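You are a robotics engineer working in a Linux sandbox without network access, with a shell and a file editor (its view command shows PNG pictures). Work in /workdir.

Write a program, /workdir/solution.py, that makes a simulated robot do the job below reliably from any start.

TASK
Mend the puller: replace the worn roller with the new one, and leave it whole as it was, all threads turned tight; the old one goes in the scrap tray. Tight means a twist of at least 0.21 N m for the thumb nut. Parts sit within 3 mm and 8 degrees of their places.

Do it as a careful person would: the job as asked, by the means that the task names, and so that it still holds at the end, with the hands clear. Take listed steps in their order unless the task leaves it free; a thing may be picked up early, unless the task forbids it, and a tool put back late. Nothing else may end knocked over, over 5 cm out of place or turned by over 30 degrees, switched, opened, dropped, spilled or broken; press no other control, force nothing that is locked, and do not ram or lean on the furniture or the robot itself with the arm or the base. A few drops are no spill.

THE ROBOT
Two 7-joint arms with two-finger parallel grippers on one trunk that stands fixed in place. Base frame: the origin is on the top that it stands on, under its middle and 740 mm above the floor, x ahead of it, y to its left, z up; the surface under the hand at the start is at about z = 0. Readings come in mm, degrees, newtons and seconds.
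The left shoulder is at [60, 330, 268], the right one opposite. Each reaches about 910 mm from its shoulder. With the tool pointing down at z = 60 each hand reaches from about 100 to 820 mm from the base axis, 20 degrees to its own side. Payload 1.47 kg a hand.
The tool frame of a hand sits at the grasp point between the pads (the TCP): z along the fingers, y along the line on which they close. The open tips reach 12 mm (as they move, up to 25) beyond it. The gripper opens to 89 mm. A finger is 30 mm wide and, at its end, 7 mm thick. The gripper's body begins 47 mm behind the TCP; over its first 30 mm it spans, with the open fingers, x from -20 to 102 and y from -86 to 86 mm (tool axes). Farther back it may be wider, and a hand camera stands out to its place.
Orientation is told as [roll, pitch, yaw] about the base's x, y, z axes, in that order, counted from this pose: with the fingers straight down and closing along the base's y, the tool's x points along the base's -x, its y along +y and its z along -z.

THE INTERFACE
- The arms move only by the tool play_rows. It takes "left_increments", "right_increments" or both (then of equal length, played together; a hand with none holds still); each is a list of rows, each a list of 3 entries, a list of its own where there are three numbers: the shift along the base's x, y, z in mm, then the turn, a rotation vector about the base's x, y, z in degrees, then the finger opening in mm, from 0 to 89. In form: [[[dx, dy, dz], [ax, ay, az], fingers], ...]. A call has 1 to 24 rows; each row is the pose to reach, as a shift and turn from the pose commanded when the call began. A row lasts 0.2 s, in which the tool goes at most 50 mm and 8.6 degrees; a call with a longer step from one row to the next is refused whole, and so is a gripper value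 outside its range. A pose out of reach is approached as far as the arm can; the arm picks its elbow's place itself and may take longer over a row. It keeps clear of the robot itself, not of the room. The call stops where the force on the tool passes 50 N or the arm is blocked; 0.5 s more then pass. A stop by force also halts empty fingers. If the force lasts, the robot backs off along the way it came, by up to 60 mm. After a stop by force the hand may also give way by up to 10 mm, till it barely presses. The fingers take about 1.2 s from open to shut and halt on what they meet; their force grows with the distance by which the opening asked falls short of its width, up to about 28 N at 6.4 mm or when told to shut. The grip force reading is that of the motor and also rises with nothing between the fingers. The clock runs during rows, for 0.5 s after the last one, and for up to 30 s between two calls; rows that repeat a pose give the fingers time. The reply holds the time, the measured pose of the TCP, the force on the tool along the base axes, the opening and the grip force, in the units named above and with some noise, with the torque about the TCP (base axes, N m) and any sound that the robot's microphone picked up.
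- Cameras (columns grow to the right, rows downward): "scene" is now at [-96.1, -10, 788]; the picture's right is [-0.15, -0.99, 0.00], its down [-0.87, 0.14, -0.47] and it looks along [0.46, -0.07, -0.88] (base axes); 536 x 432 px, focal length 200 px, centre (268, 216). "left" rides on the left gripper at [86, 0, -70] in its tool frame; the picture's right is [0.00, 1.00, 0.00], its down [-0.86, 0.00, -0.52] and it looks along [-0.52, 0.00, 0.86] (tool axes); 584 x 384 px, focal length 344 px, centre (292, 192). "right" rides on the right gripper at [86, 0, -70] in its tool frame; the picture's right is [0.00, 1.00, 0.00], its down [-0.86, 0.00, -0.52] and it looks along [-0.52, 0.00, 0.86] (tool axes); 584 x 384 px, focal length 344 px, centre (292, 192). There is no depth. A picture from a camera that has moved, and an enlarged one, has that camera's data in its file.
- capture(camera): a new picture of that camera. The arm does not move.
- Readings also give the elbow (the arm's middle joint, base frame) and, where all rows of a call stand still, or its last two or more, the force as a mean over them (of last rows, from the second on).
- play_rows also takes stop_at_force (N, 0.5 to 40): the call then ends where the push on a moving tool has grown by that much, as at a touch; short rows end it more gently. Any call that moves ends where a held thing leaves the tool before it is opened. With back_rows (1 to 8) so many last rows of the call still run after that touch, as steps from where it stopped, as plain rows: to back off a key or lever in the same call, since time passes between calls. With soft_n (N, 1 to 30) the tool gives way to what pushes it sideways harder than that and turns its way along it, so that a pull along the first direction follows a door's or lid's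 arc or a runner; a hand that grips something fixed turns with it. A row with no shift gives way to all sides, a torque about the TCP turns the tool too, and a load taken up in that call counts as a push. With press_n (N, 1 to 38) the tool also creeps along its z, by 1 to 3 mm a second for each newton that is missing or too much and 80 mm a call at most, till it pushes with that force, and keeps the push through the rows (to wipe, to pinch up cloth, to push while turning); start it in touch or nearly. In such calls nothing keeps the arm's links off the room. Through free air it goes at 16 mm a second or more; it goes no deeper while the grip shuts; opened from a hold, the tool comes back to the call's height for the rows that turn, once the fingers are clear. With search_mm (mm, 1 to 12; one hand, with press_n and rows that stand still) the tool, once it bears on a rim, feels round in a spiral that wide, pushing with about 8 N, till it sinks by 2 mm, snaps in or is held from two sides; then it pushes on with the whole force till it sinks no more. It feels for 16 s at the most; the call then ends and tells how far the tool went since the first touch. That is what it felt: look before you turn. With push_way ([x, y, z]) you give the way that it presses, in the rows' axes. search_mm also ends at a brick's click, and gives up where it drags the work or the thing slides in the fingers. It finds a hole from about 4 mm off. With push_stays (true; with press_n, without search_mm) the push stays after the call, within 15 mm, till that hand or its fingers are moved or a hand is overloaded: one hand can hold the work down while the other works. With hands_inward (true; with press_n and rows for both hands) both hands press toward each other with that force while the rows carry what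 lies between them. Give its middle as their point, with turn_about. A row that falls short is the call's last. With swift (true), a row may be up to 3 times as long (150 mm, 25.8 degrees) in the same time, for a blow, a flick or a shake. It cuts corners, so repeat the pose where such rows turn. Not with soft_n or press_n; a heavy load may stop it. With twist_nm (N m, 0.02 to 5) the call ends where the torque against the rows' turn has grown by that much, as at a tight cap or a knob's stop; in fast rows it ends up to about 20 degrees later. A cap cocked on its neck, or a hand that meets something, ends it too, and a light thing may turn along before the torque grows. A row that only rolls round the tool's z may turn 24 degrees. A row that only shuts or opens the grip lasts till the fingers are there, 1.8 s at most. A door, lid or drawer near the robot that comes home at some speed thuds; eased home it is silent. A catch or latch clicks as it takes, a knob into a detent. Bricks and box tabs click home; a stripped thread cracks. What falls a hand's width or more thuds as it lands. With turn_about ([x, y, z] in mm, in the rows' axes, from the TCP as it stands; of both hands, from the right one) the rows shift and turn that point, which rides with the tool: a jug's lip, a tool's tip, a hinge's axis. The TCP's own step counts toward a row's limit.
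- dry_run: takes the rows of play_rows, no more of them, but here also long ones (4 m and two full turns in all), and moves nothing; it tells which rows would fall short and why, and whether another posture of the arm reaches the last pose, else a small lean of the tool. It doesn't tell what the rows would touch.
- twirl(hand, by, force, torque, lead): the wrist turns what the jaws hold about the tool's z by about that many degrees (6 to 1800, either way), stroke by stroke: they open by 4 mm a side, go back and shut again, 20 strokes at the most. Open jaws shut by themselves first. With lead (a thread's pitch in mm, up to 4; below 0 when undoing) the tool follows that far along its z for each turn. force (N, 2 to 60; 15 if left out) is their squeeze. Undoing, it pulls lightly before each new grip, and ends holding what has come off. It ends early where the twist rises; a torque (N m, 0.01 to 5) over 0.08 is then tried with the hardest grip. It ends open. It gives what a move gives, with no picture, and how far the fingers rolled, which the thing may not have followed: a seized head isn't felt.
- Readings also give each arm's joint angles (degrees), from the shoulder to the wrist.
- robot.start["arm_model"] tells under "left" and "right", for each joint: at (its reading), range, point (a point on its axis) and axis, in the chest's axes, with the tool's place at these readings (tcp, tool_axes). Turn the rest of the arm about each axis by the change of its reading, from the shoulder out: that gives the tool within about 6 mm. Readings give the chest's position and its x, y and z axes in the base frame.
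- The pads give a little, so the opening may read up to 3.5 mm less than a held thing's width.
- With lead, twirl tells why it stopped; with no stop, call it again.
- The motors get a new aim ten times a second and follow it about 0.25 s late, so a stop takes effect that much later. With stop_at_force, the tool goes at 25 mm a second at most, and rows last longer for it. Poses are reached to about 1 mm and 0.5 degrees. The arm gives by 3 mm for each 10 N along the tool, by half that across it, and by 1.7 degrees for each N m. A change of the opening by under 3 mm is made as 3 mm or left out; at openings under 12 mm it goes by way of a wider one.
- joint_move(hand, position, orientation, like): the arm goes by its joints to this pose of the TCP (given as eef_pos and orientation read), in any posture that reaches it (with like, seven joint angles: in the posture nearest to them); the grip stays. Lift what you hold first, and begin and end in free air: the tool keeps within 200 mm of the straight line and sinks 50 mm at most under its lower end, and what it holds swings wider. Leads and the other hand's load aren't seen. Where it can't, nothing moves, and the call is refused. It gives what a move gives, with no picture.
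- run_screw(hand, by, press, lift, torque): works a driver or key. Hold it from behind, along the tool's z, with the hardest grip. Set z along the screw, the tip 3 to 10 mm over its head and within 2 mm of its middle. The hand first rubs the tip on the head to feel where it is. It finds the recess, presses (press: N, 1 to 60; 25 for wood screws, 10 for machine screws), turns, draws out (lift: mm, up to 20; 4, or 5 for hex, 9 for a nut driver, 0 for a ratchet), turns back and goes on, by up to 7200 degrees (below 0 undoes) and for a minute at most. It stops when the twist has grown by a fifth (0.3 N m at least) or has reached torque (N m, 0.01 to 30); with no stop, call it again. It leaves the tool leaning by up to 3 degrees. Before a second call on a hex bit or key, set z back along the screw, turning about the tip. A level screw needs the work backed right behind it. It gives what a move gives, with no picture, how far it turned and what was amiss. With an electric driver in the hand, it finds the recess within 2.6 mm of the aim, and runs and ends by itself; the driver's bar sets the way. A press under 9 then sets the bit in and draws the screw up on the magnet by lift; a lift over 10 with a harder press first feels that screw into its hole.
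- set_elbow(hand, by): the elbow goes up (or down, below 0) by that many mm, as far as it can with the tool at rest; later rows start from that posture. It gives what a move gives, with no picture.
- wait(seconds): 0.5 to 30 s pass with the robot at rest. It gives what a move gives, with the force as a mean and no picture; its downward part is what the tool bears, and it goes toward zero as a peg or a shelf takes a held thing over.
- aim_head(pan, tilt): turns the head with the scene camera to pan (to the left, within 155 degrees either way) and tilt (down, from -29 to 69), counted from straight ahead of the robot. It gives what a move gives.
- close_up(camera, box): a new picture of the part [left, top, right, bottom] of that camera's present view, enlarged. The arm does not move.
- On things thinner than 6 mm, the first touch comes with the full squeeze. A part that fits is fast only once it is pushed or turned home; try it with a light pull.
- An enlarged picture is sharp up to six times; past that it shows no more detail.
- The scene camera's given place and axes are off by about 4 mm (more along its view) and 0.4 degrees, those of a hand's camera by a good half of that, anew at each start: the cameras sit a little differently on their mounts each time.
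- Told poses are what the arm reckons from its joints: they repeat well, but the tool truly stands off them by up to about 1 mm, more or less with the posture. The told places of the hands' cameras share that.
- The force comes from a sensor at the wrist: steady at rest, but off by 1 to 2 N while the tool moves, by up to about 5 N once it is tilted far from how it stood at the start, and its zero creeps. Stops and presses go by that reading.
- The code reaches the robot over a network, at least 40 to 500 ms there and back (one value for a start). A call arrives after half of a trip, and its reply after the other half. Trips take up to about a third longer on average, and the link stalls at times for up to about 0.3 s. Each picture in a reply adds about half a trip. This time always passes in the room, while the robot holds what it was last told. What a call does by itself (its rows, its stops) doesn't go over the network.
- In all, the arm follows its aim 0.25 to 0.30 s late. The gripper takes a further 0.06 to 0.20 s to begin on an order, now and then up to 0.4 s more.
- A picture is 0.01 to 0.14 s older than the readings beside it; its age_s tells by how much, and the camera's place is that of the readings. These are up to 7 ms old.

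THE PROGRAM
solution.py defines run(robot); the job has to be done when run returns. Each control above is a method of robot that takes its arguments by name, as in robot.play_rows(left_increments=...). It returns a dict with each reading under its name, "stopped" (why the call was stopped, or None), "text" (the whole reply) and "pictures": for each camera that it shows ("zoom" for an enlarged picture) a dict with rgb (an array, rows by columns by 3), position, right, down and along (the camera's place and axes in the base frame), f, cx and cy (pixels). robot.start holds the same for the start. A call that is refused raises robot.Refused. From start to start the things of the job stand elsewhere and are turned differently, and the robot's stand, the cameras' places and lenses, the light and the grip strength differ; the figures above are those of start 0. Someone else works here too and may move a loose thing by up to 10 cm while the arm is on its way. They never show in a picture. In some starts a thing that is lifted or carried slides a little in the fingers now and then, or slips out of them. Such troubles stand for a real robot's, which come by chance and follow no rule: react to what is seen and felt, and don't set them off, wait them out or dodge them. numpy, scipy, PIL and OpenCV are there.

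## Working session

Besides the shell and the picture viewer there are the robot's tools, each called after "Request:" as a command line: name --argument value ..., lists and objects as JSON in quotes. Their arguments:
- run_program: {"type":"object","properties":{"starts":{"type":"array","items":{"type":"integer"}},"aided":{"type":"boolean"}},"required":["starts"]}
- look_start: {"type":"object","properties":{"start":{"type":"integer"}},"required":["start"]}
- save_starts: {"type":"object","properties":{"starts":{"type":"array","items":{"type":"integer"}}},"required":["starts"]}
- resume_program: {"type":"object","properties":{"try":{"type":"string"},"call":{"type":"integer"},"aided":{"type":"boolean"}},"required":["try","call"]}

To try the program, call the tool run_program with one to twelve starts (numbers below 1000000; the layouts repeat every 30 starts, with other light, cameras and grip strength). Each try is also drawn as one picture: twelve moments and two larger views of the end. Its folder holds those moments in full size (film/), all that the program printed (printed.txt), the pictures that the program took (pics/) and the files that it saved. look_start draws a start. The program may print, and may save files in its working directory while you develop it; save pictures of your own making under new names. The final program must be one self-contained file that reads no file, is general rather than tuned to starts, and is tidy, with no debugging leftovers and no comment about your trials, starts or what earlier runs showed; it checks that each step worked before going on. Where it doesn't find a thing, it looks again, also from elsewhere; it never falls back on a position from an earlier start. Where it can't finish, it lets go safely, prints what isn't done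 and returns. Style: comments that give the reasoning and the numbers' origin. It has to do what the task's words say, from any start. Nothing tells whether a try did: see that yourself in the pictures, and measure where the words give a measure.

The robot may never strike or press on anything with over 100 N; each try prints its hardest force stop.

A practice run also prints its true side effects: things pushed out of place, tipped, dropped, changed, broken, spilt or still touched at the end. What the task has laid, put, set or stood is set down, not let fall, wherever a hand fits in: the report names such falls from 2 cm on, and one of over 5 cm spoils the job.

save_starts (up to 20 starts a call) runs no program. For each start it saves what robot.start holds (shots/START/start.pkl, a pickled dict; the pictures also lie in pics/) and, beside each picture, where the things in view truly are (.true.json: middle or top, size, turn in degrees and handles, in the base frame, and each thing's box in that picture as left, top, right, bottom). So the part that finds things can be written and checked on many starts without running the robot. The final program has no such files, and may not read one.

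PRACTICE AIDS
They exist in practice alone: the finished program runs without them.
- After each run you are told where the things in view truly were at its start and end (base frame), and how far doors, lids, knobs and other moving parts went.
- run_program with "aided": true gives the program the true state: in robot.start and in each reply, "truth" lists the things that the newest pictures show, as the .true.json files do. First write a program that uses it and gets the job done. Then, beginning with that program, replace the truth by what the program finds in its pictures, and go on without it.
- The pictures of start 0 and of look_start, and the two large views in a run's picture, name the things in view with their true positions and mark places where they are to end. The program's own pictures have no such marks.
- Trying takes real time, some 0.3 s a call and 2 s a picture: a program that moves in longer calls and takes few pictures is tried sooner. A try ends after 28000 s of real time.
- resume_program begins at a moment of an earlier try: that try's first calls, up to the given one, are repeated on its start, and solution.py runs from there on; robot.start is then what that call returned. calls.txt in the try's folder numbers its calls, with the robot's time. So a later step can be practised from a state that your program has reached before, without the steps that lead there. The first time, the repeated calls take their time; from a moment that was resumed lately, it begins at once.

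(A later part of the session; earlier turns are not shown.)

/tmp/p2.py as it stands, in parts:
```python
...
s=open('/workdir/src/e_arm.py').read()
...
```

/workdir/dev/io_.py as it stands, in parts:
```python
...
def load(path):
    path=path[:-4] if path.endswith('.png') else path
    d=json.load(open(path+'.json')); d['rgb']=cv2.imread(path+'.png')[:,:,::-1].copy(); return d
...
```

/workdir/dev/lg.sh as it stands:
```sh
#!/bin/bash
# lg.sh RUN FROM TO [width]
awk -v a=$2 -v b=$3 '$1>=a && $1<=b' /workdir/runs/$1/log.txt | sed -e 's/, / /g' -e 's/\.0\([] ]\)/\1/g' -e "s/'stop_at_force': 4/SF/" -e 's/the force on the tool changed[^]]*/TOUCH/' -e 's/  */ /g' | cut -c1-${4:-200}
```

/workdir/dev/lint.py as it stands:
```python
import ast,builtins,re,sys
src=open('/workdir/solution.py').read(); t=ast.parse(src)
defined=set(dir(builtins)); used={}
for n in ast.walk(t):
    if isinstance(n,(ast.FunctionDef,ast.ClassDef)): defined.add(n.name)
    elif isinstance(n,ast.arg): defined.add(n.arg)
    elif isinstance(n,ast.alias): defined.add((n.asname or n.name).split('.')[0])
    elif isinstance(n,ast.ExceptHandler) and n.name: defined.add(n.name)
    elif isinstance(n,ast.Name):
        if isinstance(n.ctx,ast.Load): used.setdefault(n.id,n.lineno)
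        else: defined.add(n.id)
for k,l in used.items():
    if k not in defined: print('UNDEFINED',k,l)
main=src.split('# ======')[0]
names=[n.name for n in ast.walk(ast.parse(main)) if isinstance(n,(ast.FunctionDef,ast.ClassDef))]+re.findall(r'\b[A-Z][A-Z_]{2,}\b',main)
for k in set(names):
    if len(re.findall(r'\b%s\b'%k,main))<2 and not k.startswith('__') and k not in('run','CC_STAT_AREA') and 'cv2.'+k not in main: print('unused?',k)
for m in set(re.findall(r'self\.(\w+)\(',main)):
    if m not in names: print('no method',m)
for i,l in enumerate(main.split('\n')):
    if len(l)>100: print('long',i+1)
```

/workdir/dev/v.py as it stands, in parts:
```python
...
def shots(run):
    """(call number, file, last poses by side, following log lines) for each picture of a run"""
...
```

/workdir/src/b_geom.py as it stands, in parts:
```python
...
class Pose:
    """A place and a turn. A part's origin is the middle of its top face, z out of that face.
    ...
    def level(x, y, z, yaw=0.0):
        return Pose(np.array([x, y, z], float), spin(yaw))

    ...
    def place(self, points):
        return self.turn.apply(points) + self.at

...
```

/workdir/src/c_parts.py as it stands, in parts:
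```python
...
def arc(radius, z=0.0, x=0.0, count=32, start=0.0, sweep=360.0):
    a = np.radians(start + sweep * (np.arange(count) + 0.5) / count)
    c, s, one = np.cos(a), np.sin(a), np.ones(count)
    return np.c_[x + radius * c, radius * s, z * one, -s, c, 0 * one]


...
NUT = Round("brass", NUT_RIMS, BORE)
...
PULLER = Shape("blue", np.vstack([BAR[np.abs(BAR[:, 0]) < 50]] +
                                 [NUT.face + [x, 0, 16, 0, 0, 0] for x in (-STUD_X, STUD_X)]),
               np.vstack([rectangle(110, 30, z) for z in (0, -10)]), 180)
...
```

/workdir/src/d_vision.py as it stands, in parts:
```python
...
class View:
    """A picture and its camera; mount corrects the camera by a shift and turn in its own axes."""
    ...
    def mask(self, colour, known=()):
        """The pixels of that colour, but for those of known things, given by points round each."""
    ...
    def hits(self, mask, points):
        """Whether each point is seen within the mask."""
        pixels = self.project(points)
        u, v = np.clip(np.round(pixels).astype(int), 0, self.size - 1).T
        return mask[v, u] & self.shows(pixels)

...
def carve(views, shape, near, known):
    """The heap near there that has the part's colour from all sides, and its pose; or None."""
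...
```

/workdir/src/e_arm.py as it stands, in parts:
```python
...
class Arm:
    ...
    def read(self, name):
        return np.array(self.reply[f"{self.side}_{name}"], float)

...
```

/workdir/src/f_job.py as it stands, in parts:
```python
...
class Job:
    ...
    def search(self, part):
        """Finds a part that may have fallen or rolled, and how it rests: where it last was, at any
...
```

```bash
cd /workdir && cat build.sh; cat dev/inject.py | head -80; ls dev
```

```text
#!/bin/bash
cd /workdir
cat src/[a-z]_*.py > solution.py
[ "$1" != final ] && cat dev/harness.py >> solution.py
[ -n "$2" ] && cat $2 >> solution.py
python -c "import ast;ast.parse(open('solution.py').read())" && wc -l solution.py
python dev/lint.py


# ======================================================== dev only: lets loads fall, to test recovery
_play = Arm.play
_I = {"rng": None, "left": 4}
def _inject(self, steps, **o):
    if _I["rng"] is None: _I["rng"] = np.random.default_rng(int(abs(self.robot.start["left_eef_pos"][0] * 1000 + self.robot.start["pictures"]["scene"]["rgb"].sum())))
    if self.load and not o and len(steps) >= 5 and np.linalg.norm(steps[-1][:2]) > 30 and _I["left"] and _I["rng"].random() < 0.4:
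        _I["left"] -= 1
        k = int(_I["rng"].integers(3, len(steps) + 1)); rows = self.rows(steps[:k])
        for row in rows[self.side + "_increments"][-3:]: row[2] = float(min(self.load.width + 12, 89))
        self.reply = self.robot.play_rows(**rows); self.aim = self.aim.nudged(steps[k - 1])
        part, self.load = self.load.part, None
        _L("!! INJECT", part.name, _fmt(self.aim)); self.play([np.zeros(6)])
        raise Dropped(part)
    return _play(self, steps, **o)
Arm.play = _inject
ev.py
exp_fk.py
exp_nut.py
fk.py
harness.py
inject.py
io_.py
lg.sh
lint.py
m1.py
marg.py
mounts.pkl
plan.py
reg.py
slips.py
t1.py
t10.py
t11.py
t2.py
t3.py
t4.py
t5.py
t6.py
t7.py
t8.py
t9.py
tilt.py
v.py
```

```bash
cd /workdir && dev/lg.sh 031_start58 74 92 230; cat dev/slips.py | head -40
```

```text
 74 151.2 play r 10 [0 0 -2.5] [0 0 -230] 40.4 -> [280.4 81.4 128] [-0.2 0 126.5] F [-0.2 0.7 -0.3] M -0.01 w 40.1 j137 [-43 97 84] 
 75 152.8 play r 1 [0 0 0] [0 0 0] 0 -> [280.4 81.3 127.9] [-0.2 0 126.6] F [-0.4 0.5 -0.1] M 0.01 w 28.6 j137 [-43 97 84] 
 76 155.7 play r 10 [0 0 0.8] [0 0 230] 0 -> [280.1 81.5 128.3] [-0.1 0.2 -3.1] F [-0.1 0.3 0.3] M 0.01 w 27.5 j137 [-70 131 -123] 
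 77 156.7 play r 1 [0 0 2.5] [0 0 0] 0 -> [280.1 81.5 128.3] [-0.1 0.1 -3.2] F [1.8 3.8 -6.9] M 0.02 w 27.5 j137 [-70 131 -123] 
 78 158.6 play r 1 [0 0 0] [0 0 0] 40.4 -> [280.1 81.5 128.3] [-0.1 0.2 -3.3] F [-0.2 0.6 0.1] M 0 w 40.1 j137 [-70 130 -123] 
 79 161.6 play r 10 [0 0 -2.5] [0 0 -230] 40.4 -> [280.6 82.2 128.5] [-0.3 0 126.9] F [-0.1 0.6 -0.2] M 0 w 40.1 j137 [-42 96 82] 
 80 163.2 play r 1 [0 0 0] [0 0 0] 0 -> [279.9 81.9 128.5] [-0.1 0 127.1] F [-2.1 -0.7 -0.1] M 0.02 w 28.6 j137 [-42 96 82] 
 81 166.1 play r 10 [0 0 0.8] [0 0 230] 0 -> [280.7 81.6 129.5] [0.1 -0.1 -3.2] F [1 0.4 -0.3] M 0 w 27.5 j137 [-68 128 -124] 
 82 167.1 play r 1 [0 0 2.5] [0 0 0] 0 -> [280.6 81.6 131.1] [0 -0.1 -3.4] F [0.2 0.5 -1] M -0.01 w 27.5 j137 [-67 128 -123] 
 83 168.2 play r 1 [0 0 4] [0 0 0] 0 {SF.0} -> [280.5 81.5 135.1] [0 -0.1 -3.4] F [0.1 0.6 -0.5] M -0.01 w 27.9 j137 [-67 128 -123] 
 83 168.2 >> draw_off ( right)
 84 169.3 play r 1 [0 0 13.5] [0 0 0] 0 {SF.0} -> [280.6 81.5 135.1] [0 -0.1 -3.4] F [0.2 0.4 -0.6] M 0.01 w 27.5 j137 [-67 128 -123] ["stopped in row 1 (right hand): TOUCH]
 85 170.5 play r 1 [0 0.1 0] [0 0 0] 0 -> [280.6 81.5 135.1] [0 -0.1 -3.4] F [0.3 0.4 -0.3] M 0.01 w 27.5 j137 [-67 128 -123] 
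 86 171.8 play r 1 [0 0 13.9] [0 0 0] 0 {SF.0} -> [280.6 81.5 135.1] [0 -0.1 -3.4] F [0.3 0.4 -0.6] M 0 w 27.5 j137 [-67 127 -123] ["stopped in row 1 (right hand): TOUCH]
 87 172.8 play r 1 [0 0.1 0] [0 0 0] 0 -> [280.6 81.5 135.1] [0 -0.1 -3.4] F [0.1 0.3 -0.3] M 0 w 27.5 j137 [-67 127 -123] 
 88 174 play r 1 [0 0 13.9] [0 0 0] 0 {SF.0} -> [280.6 81.5 135.1] [0 -0.1 -3.4] F [0.2 0.2 -0.5] M 0.01 w 27.5 j137 [-66 127 -123] ["stopped in row 1 (right hand): TOUCH]
 89 175 play r 1 [0 0 0] [0 0 0] 0 -> [280.6 81.5 135.1] [0 -0.1 -3.4] F [0.1 0.3 -0.3] M 0 w 27.5 j137 [-66 127 -123] 
 90 176.2 play r 1 [0 0 13.9] [0 0 0] 0 {SF.0} -> [280.5 81.5 135.1] [0 -0.1 -3.4] F [-0.2 0.5 -0.5] M 0 w 27.5 j137 [-66 127 -123] ["stopped in row 1 (right hand): TOUCH]
 91 177.4 play r 1 [-0 0.1 0] [0 0 0] 0 -> [280.5 81.5 135.1] [0 -0.1 -3.4] F [0 0.4 -0.3] M 0 w 27.5 j137 [-66 127 -123] 
 92 178.6 play r 1 [0 0 13.9] [0 0 0] 0 {SF.0} -> [280.5 81.5 135.2] [0 -0.1 -3.4] F [-0.2 0.6 -0.4] M 0 w 27.5 j137 [-66 127 -123] ["stopped in row 1 (right hand): TOUCH]
import sys,re,glob
# slips.py PATTERN...: natural slips and where the part was found
for pat in sys.argv[1:]:
  for d in sorted(glob.glob('/workdir/runs/'+pat)):
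    try: L=open(d+'/log.txt').read().split('\n')
    except: continue
    P=None; out=[]; last=-9
    for i,l in enumerate(L):
        m=re.search(r'fit PULLER <([-\d.]+) ([-\d.]+)',l)
        if m: P=(float(m.group(1)),float(m.group(2)))
        if '!! INJECT' in l: last=int(l.split()[0])
        m=re.match(r' *(\d+) .*!! \w+ Dropped \((.*)\)',l)
        if m and int(m.group(1))>last+2:
            last=int(m.group(1)); name=m.group(2)
            at=[re.search(r'-> \[([-\d., ]+)\]',x) for x in L[max(0,i-6):i] if 'play' in x]
            at=[float(v) for v in at[-1].group(1).split(',')] if at and at[-1] else [0,0,0]
            res='?'
            for x in L[i:i+900]:
                k=re.search(r'<< (examine|inspect|locate|search).*= \(?(\w+)? ?<?([-\d.]+)? ?([-\d.]+)?',x)
                if k and k.group(1)=='inspect': res='pins '+x.split('=')[-1]; break
                if k and k.group(4): res='%s %d %d'%(k.group(2),float(k.group(3))-P[0],float(k.group(4))-P[1]); break
            out.append('%d %s@(%d %d %d)->%s'%(last,name.split()[-1] if 'roller' not in name else name.split()[0],at[0]-P[0],at[1]-P[1],at[2],res))
    print(d.split('/')[-1],'; '.join(out))
```

```bash
cd /workdir && dev/lg.sh 031_start58 125 175 190 | grep -v " fit \| land \| dry "
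```

```text
 126 253.3 play r 17 [9.2 146.9 0.1] [-0.1 0 120.1] 64 -> [386.8 161 240.4] [0.2 -0.2 -123.9] F [0.2 0.2 -0.2] M 0 w 63.6 j137 [-81 120 -18] 
 127 253.3 capture {'camera': 'right'} 
 128 253.3 close_up {'camera': 'right' 'box': [72 13 496 292]} 
 130 258.9 play r 17 [-132 -65.5 -0.1] [0 0.1 120.1] 64 -> [254.5 95.2 239.5] [0.2 -0.2 -3.7] F [0.3 0.6 -0.1] M 0 w 63.6 j137 [-59 125 -110] 
 131 258.9 capture {'camera': 'right'} 
 132 258.9 close_up {'camera': 'right' 'box': [124 61 443 271]} 
 132 258.9 << views_round ( <339.20 90.24 16.00 y0 t0.0>) = (view view view)
 132 258.9 << carve ((view view view) NUT <339.20 90.24 16.00 y0 t0.0> (array array array array)) = (Heapbrass <280.49 80.07 132.09 y162.1 t0.0>)
 132 258.9 << examine ( thumb nut <339.20 90.24 16.00 y0 t0.0> (array array array array)) = (Heapbrass <280.49 80.07 132.09 y162.1 t0.0>)
 132 258.9 >> take_off ( thumb nut)
 132 258.9 >> pick ( thumb nut)
 132 258.9 >> approach ( thumb nut ())
 134 269.7 play r 22 [26.1 -15.4 -59.8] [0.1 0.1 -164.3] 64 -> [280.5 80.3 180.2] [0.1 -0.2 -168] F [0.1 0.7 0.1] M 0 w 63.6 j137 [-61 122 46] 
 134 269.7 << approach ( thumb nut ()) = (right 30 0 0)
 135 269.7 capture {'camera': 'right'} 
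 135 269.7 << look ( right thumb nut) = False
 135 269.7 >> search ( thumb nut)
 135 269.7 >> examine ( thumb nut <280.49 80.07 16.00 y162.1 t0.0> (array array array array))
 135 269.7 >> views_round ( <280.49 80.07 16.00 y162.1 t0.0>)
 137 273.6 play r 2 [0 -0 59.9] [-0 0 -0] 64 -> [280.5 80.1 240.2] [-0.2 0 -167.8] F [0.2 0.4 0] M 0 w 63.6 j137 [-58 120 51] 
 138 276.4 play r 10 [44.7 -72.3 -0.1] [-0.1 -0 -70.4] 64 -> [325.8 7.2 240.2] [-0.2 -0.1 121.7] F [0.2 0.4 -0.2] M 0.01 w 63.6 j137 [-76 132 119] 
 139 276.4 capture {'camera': 'right'} 
 140 276.4 close_up {'camera': 'right' 'box': [73 10 505 294]} 
 142 282.1 play r 17 [-4.6 147.3 -0.1] [-0.1 -0 120] 64 -> [321 154.9 239.6] [0 -0.1 -118.4] F [0.1 0.6 -0.1] M 0 w 63.6 j137 [-81 137 -10] 
 143 282.1 capture {'camera': 'right'} 
 144 282.1 close_up {'camera': 'right' 'box': [99 48 450 278]} 
 146 287.7 play r 17 [-125.3 -77.4 0.1] [0 0 120] 64 -> [195.3 77.8 239.5] [0.1 0 1.7] F [0 0.5 -0.1] M 0 w 63.6 j137 [-71 144 -105] 
 147 287.7 capture {'camera': 'right'} 
 148 287.7 close_up {'camera': 'right' 'box': [111 31 499 286]} 
 148 287.7 << views_round ( <280.49 80.07 16.00 y162.1 t0.0>) = (view view view)
 148 287.7 << carve ((view view view) NUT <280.49 80.07 16.00 y162.1 t0.0> (array array array array)) = (Heapbrass <279.52 79.21 134.99 y-136.5 t0.0>)
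 148 287.7 << examine ( thumb nut <280.49 80.07 16.00 y162.1 t0.0> (array array array array)) = (Heapbrass <279.52 79.21 134.99 y-136.5 t0.0>)
 148 287.7 >> approach ( thumb nut ())
 152 295.6 play r 4 [84.1 1.6 -59.8] [-0 0 -18.2] 64 -> [279.8 79.8 179.9] [-0.1 0.2 -16.4] F [0.4 0.2 -0.1] M 0 w 63.6 j137 [-74 135 -104] 
 152 295.6 << approach ( thumb nut ()) = (right 120 0 0)
 152 295.6 >> take ( thumb nut right 120 0 0)
 153 297.1 play r 1 [0 0 0] [0 0 0] 50.151 -> [279.4 79.6 179.8] [0 0.2 -16.4] F [0.2 0.2 -0.1] M 0 w 50.3 j137 [-73 135 -104] 
 154 298.9 play r 5 [-0 -0 -5] [0 0 0] 50.151 {SF.0} -> [279.3 79.1 175.2] [0 0.2 -16.4] F [0.2 0.7 -0.2] M 0.01 w 50.3 j137 [-73 134 -104] 
 154 298.9 << sink (right <279.52 79.21 175.00 y-16.5 t0.0> 40) = 0.20
 154 298.9 << creep (right <279.52 79.21 175.00 y-16.5 t0.0> [0. 0. 1.]) = 0.20
 155 298.9 capture {'camera': 'right'} 
 155 298.9 << look_close ( right thumb nut) = True
 156 300.4 play r 1 [-0.1 -0.2 0] [0 -0.1 -0] 50.151 -> [279.3 79.2 175.3] [0 0.2 -16.4] F [0.1 0.8 -0.2] M 0 w 50.3 j137 [-73 134 -104] 
 157 303.5 play r 11 [-0 -0 -10.1] [0 0 0] 50.151 {SF.0} -> [279.1 79.4 165] [0 0.2 -16.4] F [0 0.7 -0.1] M -0.01 w 50.3 j137 [-73 134 -105] 
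 157 303.5 << sink (right <279.52 79.21 165.00 y-16.5 t0.0> 40) = 0.00
 158 307.9 play r 18 [-0 -0 -40] [0 0 0] 50.151 {SF.0} -> [279.2 79.5 125] [0 0.2 -16.4] F [0 0.6 -0.1] M 0 w 50.3 j137 [-78 140 -108] 
 158 307.9 << sink (right <279.52 79.21 125.00 y-16.5 t0.0> 40) = 0.00
 158 307.9 << creep (right <279.52 79.21 125.00 y-16.5 t0.0> [0. 0. 1.]) = 0.00
 159 309.6 play r 1 [0 0 0] [0 0 0] 0 -> [279.4 81.2 125.9] [0.3 0.2 -16.3] F [0.3 3.7 0.1] M 0.01 w 27.5 j137 [-78 140 -108] 
 159 309.6 << take ( thumb nut right 120 0 0) = True
 159 309.6 << pick ( thumb nut) = right
 159 309.6 >> put_down ( right)
 163 313.3 play r 2 [0 -0 33.9] [0 0 -0] 0 -> [279.7 78.5 159.1] [0 0.2 -16.4] F [0.1 0.5 -0.1] M 0 w 0 j137 [-77 138 -105] ['stopped in row 2 (right hand): the held thing left the tool; the
 163 313.3 !! go Dropped (thumb nut)
 163 313.3 !! put_down Dropped (thumb nut)
 163 313.3 !! take_off Dropped (thumb nut)
 164 315.3 play r 1 [0 0 0] [0 0 0] 64 -> [279.7 78.5 158.8] [0 0.2 -16.4] F [0 0.4 -0.2] M 0 w 63.9 j137 [-77 138 -105] 
 165 316.4 play r 1 [0 0 20.9] [0 0 0] 64 -> [279.6 78.7 180.4] [0 0.1 -16.3] F [0.4 0.3 -0.2] M -0.01 w 63.9 j137 [-76 137 -104] 
 165 316.4 >> inspect ( thumb nut)
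 166 319.2 play r 10 [0.9 3.2 0] [-0.2 -0.1 -73.7] 64 -> [280.8 81.7 180.1] [0.1 0.1 -90.1] F [0.2 0.4 -0.2] M -0.01 w 63.9 j137 [-67 128 -31] 
 167 319.2 capture {'camera': 'right'} 
 168 322.7 play r 10 [-0.1 0 -0] [-0 0 -70] 64 -> [280.4 81.6 180.2] [0.1 0.1 -160.1] F [0.1 0.3 -0.4] M 0 w 63.9 j137 [-66 127 39] 
 169 322.7 capture {'camera': 'right'} 
 169 322.7 >> search ( thumb nut)
 170 325.2 play r 5 [0 0 149.9] [0 0 0] 64 -> [280.4 81.2 329.9] [0 0.1 -160] F [0.3 0.3 -0.5] M 0 w 63.9 j137 [-70 134 44] 
 172 331.2 play r 24 [54.3 -532.1 -0] [0 0 -58.3] 64 -> [334.6 -450.6 330.1] [-0.1 0.1 141.5] F [0.1 0.4 -0.4] M 0 w 63.9 j137 [-123 137 62] 
 173 334.6 play r 13 [-124.2 -293 0] [0 -0 -31.6] 64 -> [210.8 -743 329.7] [0 -0.4 110] F [0.2 0.2 -0.4] M 0 w 63.9 j137 [-138 122 47] 
 174 338.3 join r {'hand': 'right' 'position': [210.58886306329424 -743.3647531457996 329.99999999999994] 'orientation': [0 0 109.99999999999999] 'like': [-70 0 0 100 0 80 0]} -> [210.1 -743
 175 339.6 aim_head {'pan': 0 'tilt': 62} 
```

```bash
cd /workdir && grep -n "examine\|carve\|>> search" runs/031_start58/log.txt | cut -c1-200 | sed -n 8,40p; cat dev/io_.py; cat /tmp/s.py
```

```text
347: 148  287.7 << examine ( thumb nut <280.49 80.07 16.00 y162.1 t0.0> (array array array array)) = (Heapbrass <279.52 79.21 134.99 y-136.5 t0.0>)
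403: 169  322.7 >> search ( thumb nut)
413: 177  339.6 >> examine ( thumb nut <247.93 17.33 16.00 y0.0 t0.0> (array array array array))
502: 203  380.0 >> examine ( thumb nut <244.15 8.36 16.00 y0.0 t0.0> (array array array array))
578: 219  407.0 >> examine ( thumb nut <559.25 -283.43 16.00 y0.0 t0.0> (array array array array))
702: 279  514.8 >> examine ( thumb nut <241.04 -1.21 16.00 y0.0 t0.0> (array array array array))
794: 308  576.5 >> examine ( thumb nut <308.11 -256.93 16.00 y85.9 t0.0> (array array array array))
871: 324  604.8 >> examine ( thumb nut <280.42 9.73 16.00 y89.9 t0.0> ())
938: 337  628.0 << carve ((view view view) NUT <280.42 9.73 16.00 y89.9 t0.0> ()) = (Heapbrass <280.06 -60.04 118.88 y-159.7 t0.0>)
939: 337  628.0 << examine ( thumb nut <280.42 9.73 16.00 y89.9 t0.0> ()) = (Heapbrass <280.06 -60.04 118.88 y-159.7 t0.0>)
967: 340  638.4 >> search ( thumb nut)
968: 340  638.4 >> examine ( thumb nut <280.06 -60.04 16.00 y-159.7 t0.0> (array array array array))
1050: 361  676.3 >> examine ( thumb nut <247.88 17.80 16.00 y0.0 t0.0> (array array array array))
1140: 387  717.1 >> examine ( thumb nut <243.82 8.80 16.00 y0.0 t0.0> (array array array array))
1215: 403  744.4 >> examine ( thumb nut <559.74 -283.21 16.00 y0.0 t0.0> (array array array array))
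1338: 463  854.5 >> examine ( thumb nut <241.48 -1.19 16.00 y0.0 t0.0> (array array array array))
1430: 492  916.9 >> examine ( thumb nut <308.11 -256.93 16.00 y85.9 t0.0> (array array array array))
1507: 508  945.2 >> examine ( thumb nut <280.42 9.73 16.00 y89.9 t0.0> ())
1574: 521  968.0 << carve ((view view view) NUT <280.42 9.73 16.00 y89.9 t0.0> ()) = (Heapbrass <279.83 -59.92 118.42 y-162.6 t0.0>)
1575: 521  968.0 << examine ( thumb nut <280.42 9.73 16.00 y89.9 t0.0> ()) = (Heapbrass <279.83 -59.92 118.42 y-162.6 t0.0>)
1645: 551 1039.4 >> search ( thumb nut)
1655: 559 1055.7 >> examine ( thumb nut <247.93 17.33 16.00 y0.0 t0.0> (array array array array))
1745: 585 1096.1 >> examine ( thumb nut <242.79 9.82 16.00 y0.0 t0.0> (array array array array))
1822: 601 1123.8 >> examine ( thumb nut <559.42 -283.08 16.00 y0.0 t0.0> (array array array array))
1947: 662 1237.3 >> examine ( thumb nut <241.11 -0.11 16.00 y0.0 t0.0> (array array array array))
2039: 691 1300.0 >> examine ( thumb nut <308.11 -256.93 16.00 y85.9 t0.0> (array array array array))
2116: 707 1328.2 >> examine ( thumb nut <280.42 9.73 16.00 y89.9 t0.0> ())
2183: 720 1351.8 << carve ((view view view) NUT <280.42 9.73 16.00 y89.9 t0.0> ()) = (Heapbrass <279.91 -60.22 119.11 y-165.0 t0.0>)
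2184: 720 1351.8 << examine ( thumb nut <280.42 9.73 16.00 y89.9 t0.0> ()) = (Heapbrass <279.91 -60.22 119.11 y-165.0 t0.0>)
2212: 723 1362.9 >> search ( thumb nut)
2213: 723 1362.9 >> examine ( thumb nut <279.91 -60.22 16.00 y-165.0 t0.0> (array array array array))
2295: 744 1399.3 >> examine ( thumb nut <247.93 17.33 16.00 y0.0 t0.0> (array array array array))
2384: 770 1440.4 >> examine ( thumb nut <243.81 8.64 16.00 y0.0 t0.0> (array array array array))
import json,cv2,numpy as np,glob,os,sys
def load(path):
    path=path[:-4] if path.endswith('.png') else path
    d=json.load(open(path+'.json')); d['rgb']=cv2.imread(path+'.png')[:,:,::-1].copy(); return d
def truth(layout):
    th={}
    for c in ('scene','left','right'):
        for t in json.load(open(f'/workdir/shots/{layout%30}/pics/000_{c}.true.json'))['things']:
            if 'centre' in t: th[t['name']]=t
    return th
def grid(ims,cols,out):
    h=max(i.shape[0] for i in ims); w=max(i.shape[1] for i in ims)
    M=np.zeros((-(-len(ims)//cols)*h,cols*w,3),np.uint8)
    for k,i in enumerate(ims): M[k//cols*h:k//cols*h+i.shape[0],k%cols*w:k%cols*w+i.shape[1]]=np.clip(i,0,255)
    cv2.imwrite(out,M[:,:,::-1])
import sys; exec(open('/workdir/dev/v.py').read())
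run=sys.argv[1]; calls=[int(a) for a in sys.argv[3:]]
ims=[]
for n,f,last,ls in shots(run):
    if n in calls:
        im=cv2.imread(f); im=cv2.resize(im,(584,384)); cv2.putText(im,str(n),(3,16),0,0.6,(0,0,255),2); ims.append(im)
c=int(sys.argv[2])
while len(ims)%c: ims.append(0*ims[0])
cv2.imwrite('/tmp/m.png',np.vstack([np.hstack(ims[i:i+c]) for i in range(0,len(ims),c)]))
```

```bash
cd /workdir && grep -n "examine\|carve\|>> search" runs/028_start11/log.txt | cut -c1-200 | tail -24; grep "fit PULLER" runs/028_start11/log.txt runs/031_start58/log.txt | cut -c1-250
```

```text
211: 141  272.0 >> search ( thumb nut)
221: 149  288.2 >> examine ( thumb nut <216.65 51.84 16.00 y0.0 t0.0> (array array array array))
371: 230  401.0 >> examine ( thumb nut <258.37 -204.39 16.00 y85.8 t0.0> (array array array array))
469: 256  457.5 >> search ( thumb nut)
479: 264  471.4 >> examine ( thumb nut <216.21 51.88 16.00 y0.0 t0.0> (array array array array))
625: 345  583.9 >> examine ( thumb nut <258.37 -204.39 16.00 y85.8 t0.0> (array array array array))
723: 371  639.5 >> search ( thumb nut)
733: 379  651.9 >> examine ( thumb nut <215.92 52.00 16.00 y0.0 t0.0> (array array array array))
883: 460  763.0 >> examine ( thumb nut <258.37 -204.39 16.00 y85.8 t0.0> (array array array array))
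runs/028_start11/log.txt:  16   23.9    fit PULLER <225.44 63.05 94.00 y90.3 t0.0> q0.92 
runs/028_start11/log.txt:  29   41.2    fit PULLER <229.74 61.18 94.00 y90.0 t0.0> q0.83 
runs/028_start11/log.txt:  32   45.2    fit PULLER <230.53 59.26 94.00 y89.8 t0.0> q0.85 
runs/028_start11/log.txt:  35   49.2    fit PULLER <231.02 59.57 94.00 y89.9 t0.0> q0.83 
runs/028_start11/log.txt:  35   49.2    fit PULLER <230.48 60.44 94.00 y89.8 t0.0> q0.95 [-0.57 -0.3  -3.31 -0.   -0.14 -0.13]
runs/031_start58/log.txt:  16   26.8    fit PULLER <280.60 4.63 94.00 y89.9 t0.0> q0.97 
runs/031_start58/log.txt:  29   47.0    fit PULLER <280.38 10.32 94.00 y89.8 t0.0> q0.90 
runs/031_start58/log.txt:  32   51.7    fit PULLER <279.78 9.05 94.00 y89.9 t0.0> q0.88 
runs/031_start58/log.txt:  35   56.1    fit PULLER <280.62 9.68 94.00 y89.8 t0.0> q0.87 
runs/031_start58/log.txt:  35   56.1    fit PULLER <280.42 9.73 94.00 y89.9 t0.0> q0.94 [ 1.11  0.13 -2.7  -0.03  0.14  0.1 ]
```

```bash
cd /workdir && grep -n "close_up {'camera': 'right'" runs/031_start58/log.txt | awk '$2>=177 && $2<=337' | cut -c1-60 | awk '{print $2}' | tr '\n' ' '; echo; grep "close_up {'camera': 'right'" runs/028_start11/log.txt | awk '$1>=149 && $1<=256 {print $1}' | tr '\n' ' '; cat dev/v.py
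```

```text
182 186 190 207 211 215 223 228 232 288 292 296 316 320 324 329 333 337 
154 158 162 238 242 246 import sys; sys.path.insert(0,'/workdir/dev')
from io_ import *
for f in sorted(glob.glob('/workdir/src/[a-z]_*.py')): exec(compile(open(f).read(),f,'exec'))
R='/workdir/runs/'
def draw(view,shape,pose,crop=True,size=400,txt=''):
    px=view.project(pose.place(shape.face[:,:3]))
    if crop:
        c=(px.min(0)+px.max(0))/2; h=(px.max(0)-px.min(0)).max()*0.65
    else: c=view.size/2; h=view.size[0]/2
    k=size/(2*h); M=np.array([[k,0,size/2-k*c[0]],[0,k,size/2-k*c[1]]])
    im=cv2.warpAffine(view.rgb,M,(size,size),flags=cv2.INTER_CUBIC)
    for p in px: cv2.circle(im,tuple(np.clip(np.round((M@[*p,1])*16),-1e5,1e5).astype(int).tolist()),16,(255,0,255),-1,cv2.LINE_AA,4)
    cv2.putText(im,txt,(3,14),0,0.45,(0,0,0),3); cv2.putText(im,txt,(3,14),0,0.45,(255,255,255),1)
    return im
def ps(p): return '%.2f %.2f %.2f yaw %.2f tilt %.1f'%(*p.at,p.yaw,p.tilt)
import re
np.set_printoptions(precision=2,suppress=True,linewidth=200)
def campose(p): return Pose(np.array(p['position']),Rotation.from_matrix(np.array([p['right'],p['down'],p['along']]).T))
def shots(run):
    """(call number, file, last poses by side, following log lines) for each picture of a run"""
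    files=[f for f in sorted(glob.glob(R+run+'/pics/*.png'),key=lambda f:int(os.path.basename(f).split('_')[0])) if not os.path.basename(f).startswith('000_')]
    last={};out=[]
    for l in open(R+run+'/log.txt').read().split('\n'):
        m=re.search(r'(?:play|twir) (\w).*-> (\[.*?\]) (\[.*?\])',l)
        if m: last[m.group(1)]=Pose(np.array(eval(m.group(2))),Rotation.from_euler('xyz',eval(m.group(3)),degrees=True))
        if re.search(r"^ *\d+ +[\d.]+ +(capture|close_up) ",l) and len(out)<len(files): out.append((int(l.split()[0]),files[len(out)],dict(last),[l]))
        elif out: out[-1][3].append(l)
    return out
def drawo(view,shape,pose,txt='',size=400):
    px=view.project(pose.place(shape.outline(pose.inverse().place(view.eye))[:,:3]))
    c=(px.min(0)+px.max(0))/2; h=(px.max(0)-px.min(0)).max()*0.75
    k=size/(2*h); M=np.array([[k,0,size/2-k*c[0]],[0,k,size/2-k*c[1]]])
    im=cv2.warpAffine(view.rgb,M,(size,size),flags=cv2.INTER_CUBIC)
    for p in px: cv2.circle(im,tuple(np.clip(np.round((M@[*p,1])*16),-1e5,1e5).astype(int).tolist()),24,(255,0,255),-1,cv2.LINE_AA,4)
    cv2.putText(im,txt,(3,14),0,0.5,(0,0,0),3); cv2.putText(im,txt,(3,14),0,0.5,(255,255,255),1)
    return im
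```

```bash
cd /workdir && python /tmp/s.py 031_start58 3 182 186 190 329 333 337 && cp /tmp/m.png /tmp/m1.png && python /tmp/s.py 028_start11 3 154 158 162 && python -c "
import cv2,numpy as np
a=cv2.imread('/tmp/m1.png');b=cv2.imread('/tmp/m.png');cv2.imwrite('/tmp/m.png',np.vstack([a,b]))"
```

```text
(no output)
```

View /tmp/m.png

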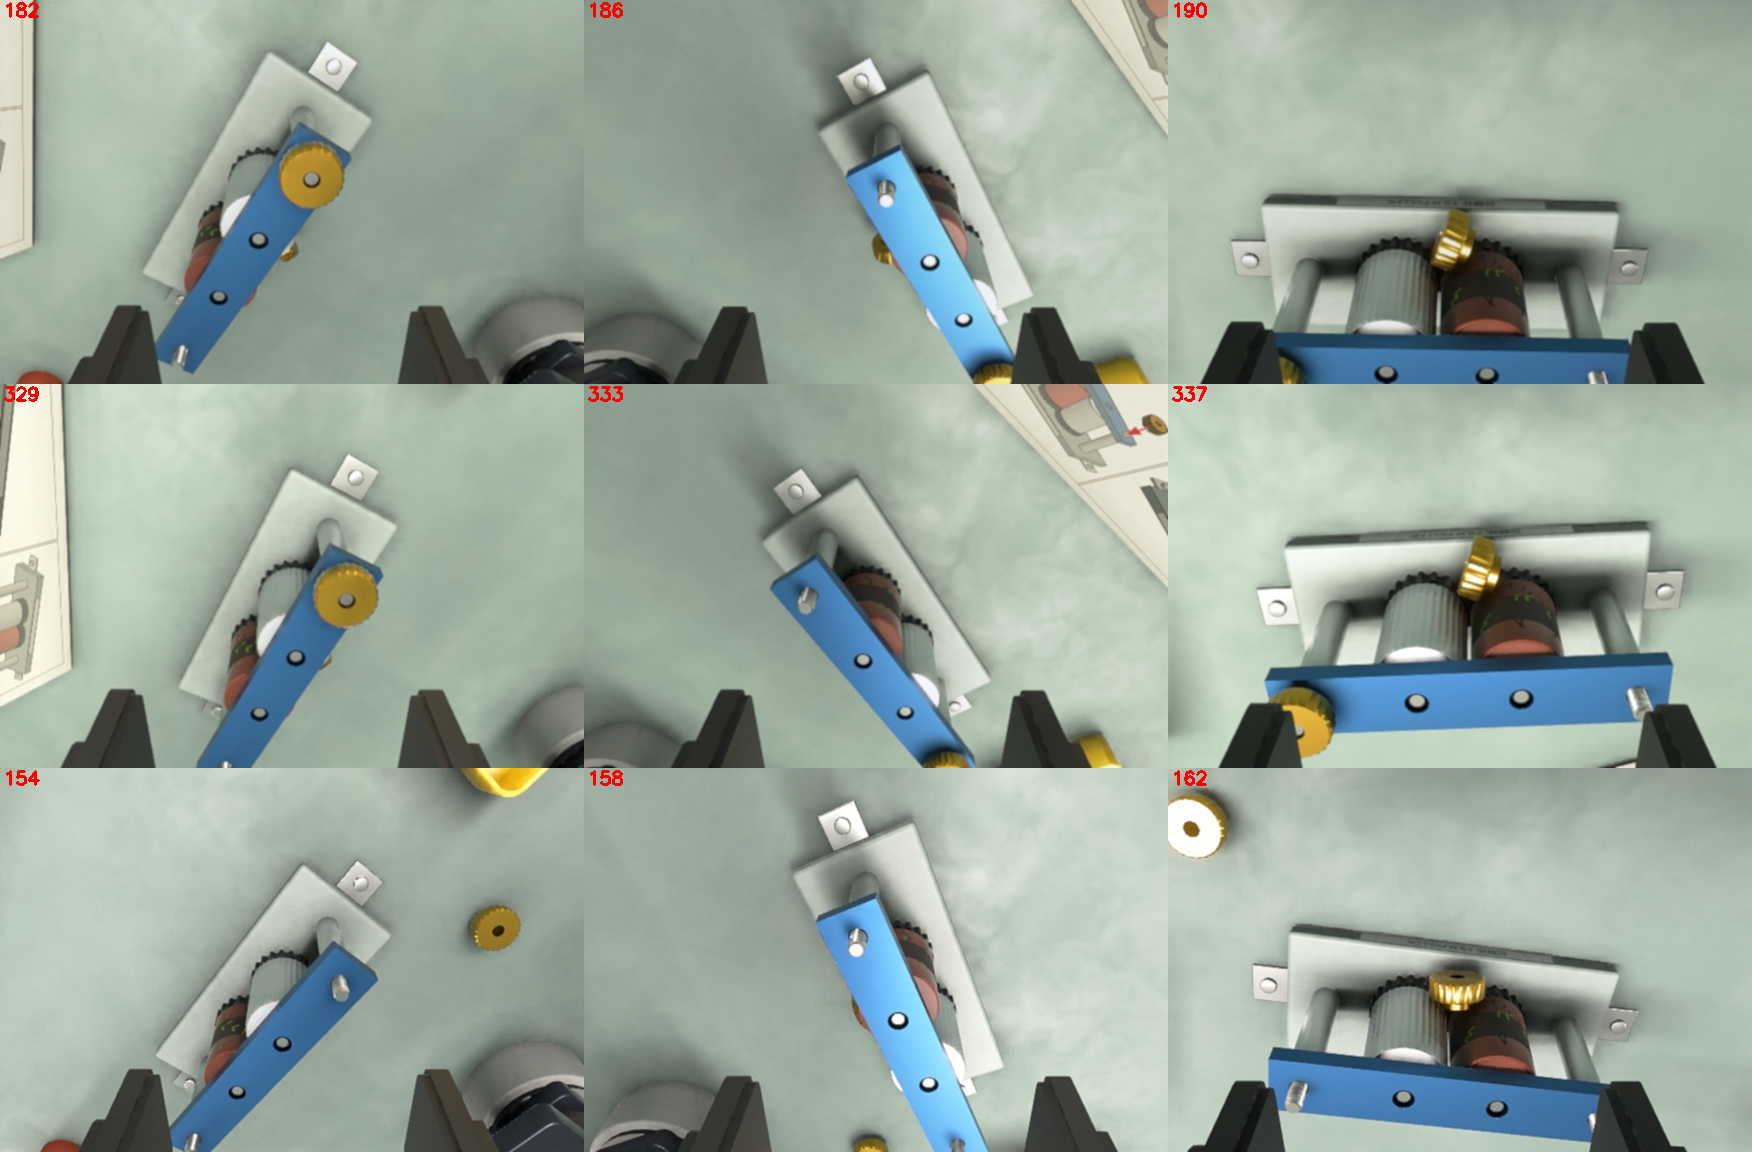

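```bash
cd /workdir && cat dev/exp_nut.py; cat /tmp/ed.py; cat dev/harness.py | head -90
```

```text
def _run(robot):
    arm = Arm(robot, "right"); arm.opening = 0.0
    def pull(d=2.5):
        arm.play([np.r_[d * UP, 0, 0, 0]]); arm.play([np.r_[-d * UP, 0, 0, 0]])
    def again():
        arm.fingers(40.4); arm.fingers(0.0)
    _L("plain pull"); pull()
    _L("ccw small steps")
    for k in range(4): arm.roll(10)
    pull()
    _L("ccw with pull"); arm.play([np.r_[1.5 * UP, 0, 0, 0]]); arm.roll(60); pull(); arm.play([np.r_[-1.5 * UP, 0, 0, 0]])
    again()
    _L("cw 40, ccw 80"); arm.roll(-40); arm.roll(80); pull()
    _L("cw 120, ccw 200"); arm.roll(-120, -0.4); arm.roll(200, 0.7); pull()
    _L("cw 230"); arm.roll(-230, -0.8); arm.roll(230, 0.8); pull()
    arm.view()
def sub(path, old, new, count=1):
    path='/workdir/src/'+path if '/' not in path else path
    s=open(path).read(); assert old in s, (path, old); open(path,'w').write(s.replace(old,new,count))
def between(path, a, b, new):
    path='/workdir/src/'+path if '/' not in path else path
    s=open(path).read(); i=s.index(a); j=s.index(b,i+1); open(path,'w').write(s[:i]+new+s[j:])


# ======================================================== development harness (not in the final file)
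import time as _time, traceback as _tb
np.set_printoptions(precision=2, suppress=True, linewidth=200)
_log = open("log.txt", "w")
_S = {"n": 0, "t": 0.0, "truth": {}, "job": None}
def _L(*a):
    print("%4d %6.1f" % (_S["n"], _S["t"]), *a, file=_log, flush=True)
def _fmt(x):
    if isinstance(x, Pose): return "<%.2f %.2f %.2f y%.1f t%.1f>" % (*x.at, x.yaw, x.tilt)
    if isinstance(x, Arm): return x.side
    if isinstance(x, Part): return x.name
    if isinstance(x, Shape): return {NUT: "NUT", ROLLER: "ROLLER", BRIDGE: "BRIDGE", PULLER: "PULLER", TRAY: "TRAY", FORMS[NUT][2]: "UPSIDE", FORMS[NUT][1]: "EDGE", FORMS[ROLLER][1]: "LYING"}.get(x, type(x).__name__ + x.colour)
    if isinstance(x, (tuple, list)): return "(" + " ".join(map(_fmt, x)) + ")"
    if isinstance(x, float): return "%.2f" % x
    if isinstance(x, View): return "view"
    if isinstance(x, Grip): return "grip" + _fmt((x.form, x.held, float(x.width)))
    if isinstance(x, Job): return ""
    if callable(x): return "fn"
    if isinstance(x, np.ndarray) and x.size > 6: return "array"
    return str(x)
class _Spy:
    def __init__(s, robot): s._r = robot; s.start = robot.start; s.Refused = robot.Refused
    def __getattr__(s, name):
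        f = getattr(s._r, name)
        def call(**k):
            _S["n"] += 1
            try: r = f(**k)
            except s.Refused as e:
                _L("  REFUSED", name, e); raise
            _S["t"] = r.get("t", _S["t"])
            side = k.get("hand") or ("left" if "left_increments" in k else "right" if "right_increments" in k else None)
            opts = {a: b for a, b in k.items() if not a.endswith("increments")}
            if name == "dry_run":
                _L("  dry", side, r["text"][:220].replace("\n", " "))
            elif side and side + "_eef_pos" in r:
                rows = k.get(side + "_increments")
                extra = [l[:150] for l in r["text"].split("\n") if not l.startswith(("t:", "left_", "right_", "chest", "head pan", "left joints", "right joints"))]
                _L("  ", name[:4], side[0], "%d %s %s %g" % (len(rows), np.round(rows[-1][0], 1).tolist(), np.round(rows[-1][1], 1).tolist(), rows[-1][2]) if rows else "", opts or "",
                   "->", r[side + "_eef_pos"], r[side + "_orientation"], "F", r[side + "_contact_force"], "M", r[side + "_moment"][2],
                   "w", r[side + "_grip_width"], "j137", [round(r[side + "_joint angles"][i]) for i in (0, 2, 6)], extra or "")
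            else:
                _L("  ", name, opts, "; ".join("%s %s y%s t%s" % (t["name"], t["centre"], t["yaw"], t["tilt"]) for t in r.get("truth", [])
                   if "centre" in t and _S["truth"].get((t["name"], tuple(t["centre"]))) != (t["yaw"], t["tilt"])))
                for t in r.get("truth", []):
                    if "centre" in t: _S["truth"][t["name"], tuple(t["centre"])] = (t["yaw"], t["tilt"])
            return r
        return call
def _wrap(owner, name, enter=False):
    f = getattr(owner, name) if owner else globals()[name]
    def g(*a, **k):
        if enter: _L(">>", name, _fmt(a))
        try: r = f(*a, **k)
        except Exception as e:
            _L("!!", name, type(e).__name__, _fmt(e.args)); raise
        if name == "fit": _L("   fit", _fmt(a[1]), _fmt(r[0]), "q%.2f" % r[2], r[1] if len(a) > 4 else "")
        elif name == "go": _L("   land", a[0].pose.at - a[-1].at)
        elif r is not None: _L("<<", name, _fmt(a), "=", _fmt(r))
        return r
    if owner: setattr(owner, name, g)
    else: globals()[name] = g
for _n in ("fit", "find_leaflet", "recognise", "carve"): _wrap(None, _n)
for _n in ("go", "sink", "creep"): _wrap(Arm, _n)
for _n, _f in list(vars(Job).items()):
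    if callable(_f) and _n not in ("__init__", "steps", "along", "on_leaflet", "could_be", "pillars", "use", "regrip", "way", "above", "travel", "free_places", "empty_hands", "attempt", "is_final", "others", "sightings", "visit", "overview"):
        _wrap(Job, _n, _n not in ("look", "look_close", "in_hand", "height_on_pins", "in_tray"))
_run = run
def run(robot):
    try: _run(_Spy(robot))
    except Exception:
        _L(_tb.format_exc()); print(_tb.format_exc()[-600:])
    print("t=%.0f calls=%d" % (_S["t"], _S["n"]))
```

```bash
cd /workdir && cat > /tmp/t.py <<'E'
exec(open('/workdir/dev/v.py').read())
seen=set()
for d in sorted(glob.glob(R+'0[23]*_start*'),reverse=True):
    run=os.path.basename(d); st=run.split('start')[1]
    if st in seen or not os.path.exists(d+'/log.txt'): continue
    L=open(d+'/log.txt').read()
    m=re.search(r'(\d+) +[\d.]+ +fit PULLER <([-\d.]+) ([-\d.]+) 94.00 y([-\d.]+) t0.0> q[\d.]+ \[',L)
    if not m: continue
    try: S=[s for s in shots(run) if s[0]<=int(m.group(1)) and 'scene' not in s[3][0]][-3:]
    except Exception as e: continue
    if len(S)<3: continue
    seen.add(st)
    P=Pose.level(float(m.group(2)),float(m.group(3)),94,float(m.group(4)))
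    views=[View(load(s[1])) for s in S]
    known=[(P*Pose.level(x,0,16)).place(NUT.body+10*np.sign(NUT.body-NUT.body.mean(0))) for x in (-72,72)]
    h=carve(views,NUT,P,known)
    fr=[max(v.hits(v.mask('brass',known),np.vstack([(P*Pose.level(x,0,-12)).place(arc(22,-z)[:,:3]) for z in range(0,60,4)])).mean() for x in (-23,23)) for v in views]
    print(st,None if h is None else h[1].at.round(),np.round(fr,2),end=' | ')
E
python /tmp/t.py
```

```text
58 [320. -98. 158.] [0. 0. 0.] | 57 [331. -97. 164.] [0. 0. 0.] | 56 [367. -49. 160.] [0. 0. 0.] | 55 [375. -96. 157.] [0. 0. 0.] | 54 [ 315. -151.  160.] [0. 0. 0.] | 53 [331. -49. 167.] [0. 0. 0.] | 52 [328. -95. 158.] [0. 0. 0.] | 51 [376.   1. 157.] [0. 0. 0.] | 50 [327. -46. 167.] [0. 0. 0.] | 49 [284. -46. 163.] [0. 0. 0.] | 48 [267. -96. 159.] [0. 0. 0.] | 47 [278. -49. 164.] [0. 0. 0.] | 9 [ 278. -101.  163.] [0. 0. 0.] | 5 [274. -98. 156.] [0. 0. 0.] | 39 [306. -92. 164.] [0. 0. 0.] | 28 [279. -98. 169.] [0. 0. 0.] | 24 [ 285. -146.  166.] [0. 0. 0.] | 22 [326. -94. 158.] [0. 0. 0.] | 2 [374.   6. 156.] [0. 0. 0.] | 18 [ 227. -100.  162.] [0. 0. 0.] | 16 [278.   2. 160.] [0. 0. 0.] | 13 [ 334. -147.  164.] [0. 0. 0.] | 46 [280.   2. 166.] [0. 0. 0.] | 45 [229. -47. 163.] [0. 0. 0.] | 44 [321. -96. 159.] [0. 0. 0.] | 43 [ 372. -146.  157.] [0. 0. 0.] | 42 [ 370. -147.  157.] [0. 0. 0.] | 41 [272. -46. 160.] [0. 0. 0.] | 40 [ 280. -199.  159.] [0. 0. 0.] | 38 [276. -50. 164.] [0. 0. 0.] | 37 [233. -50. 161.] [0. 0. 0.] | 36 [228. -96. 167.] [0. 0. 0.] | 35 [324. -99. 158.] [0. 0. 0.] | 7 [270. -50. 159.] [0. 0. 0.] | 6 [223. -99. 157.] [0. 0. 0.] | 34 [225.  -1. 163.] [0. 0. 0.] | 29 [225. -99. 156.] [0. 0. 0.] | 11 [260. -44. 161.] [0. 0. 0.] | 10 [ 293. -194.  158.] [0. 0. 0.] | 1 [323. -96. 161.] [0. 0. 0.] | 32 None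 [0. 0. 0.] | 3 [178.   1. 161.] [0. 0. 0.] | 26 [377. -47. 159.] [0. 0. 0.] | 19 [272. -48. 162.] [0. 0. 0.] | 23 [338. -47. 163.] [0. 0. 0.] | 20 [373. -43. 157.] [0. 0. 0.] | 14 [319. -94. 159.] [0. 0. 0.] | 8 [269. -52. 163.] [0. 0. 0.] | 17 [322. -47. 158.] [0. 0. 0.] | 15 [261. -49. 157.] [0. 0. 0.] | 
```

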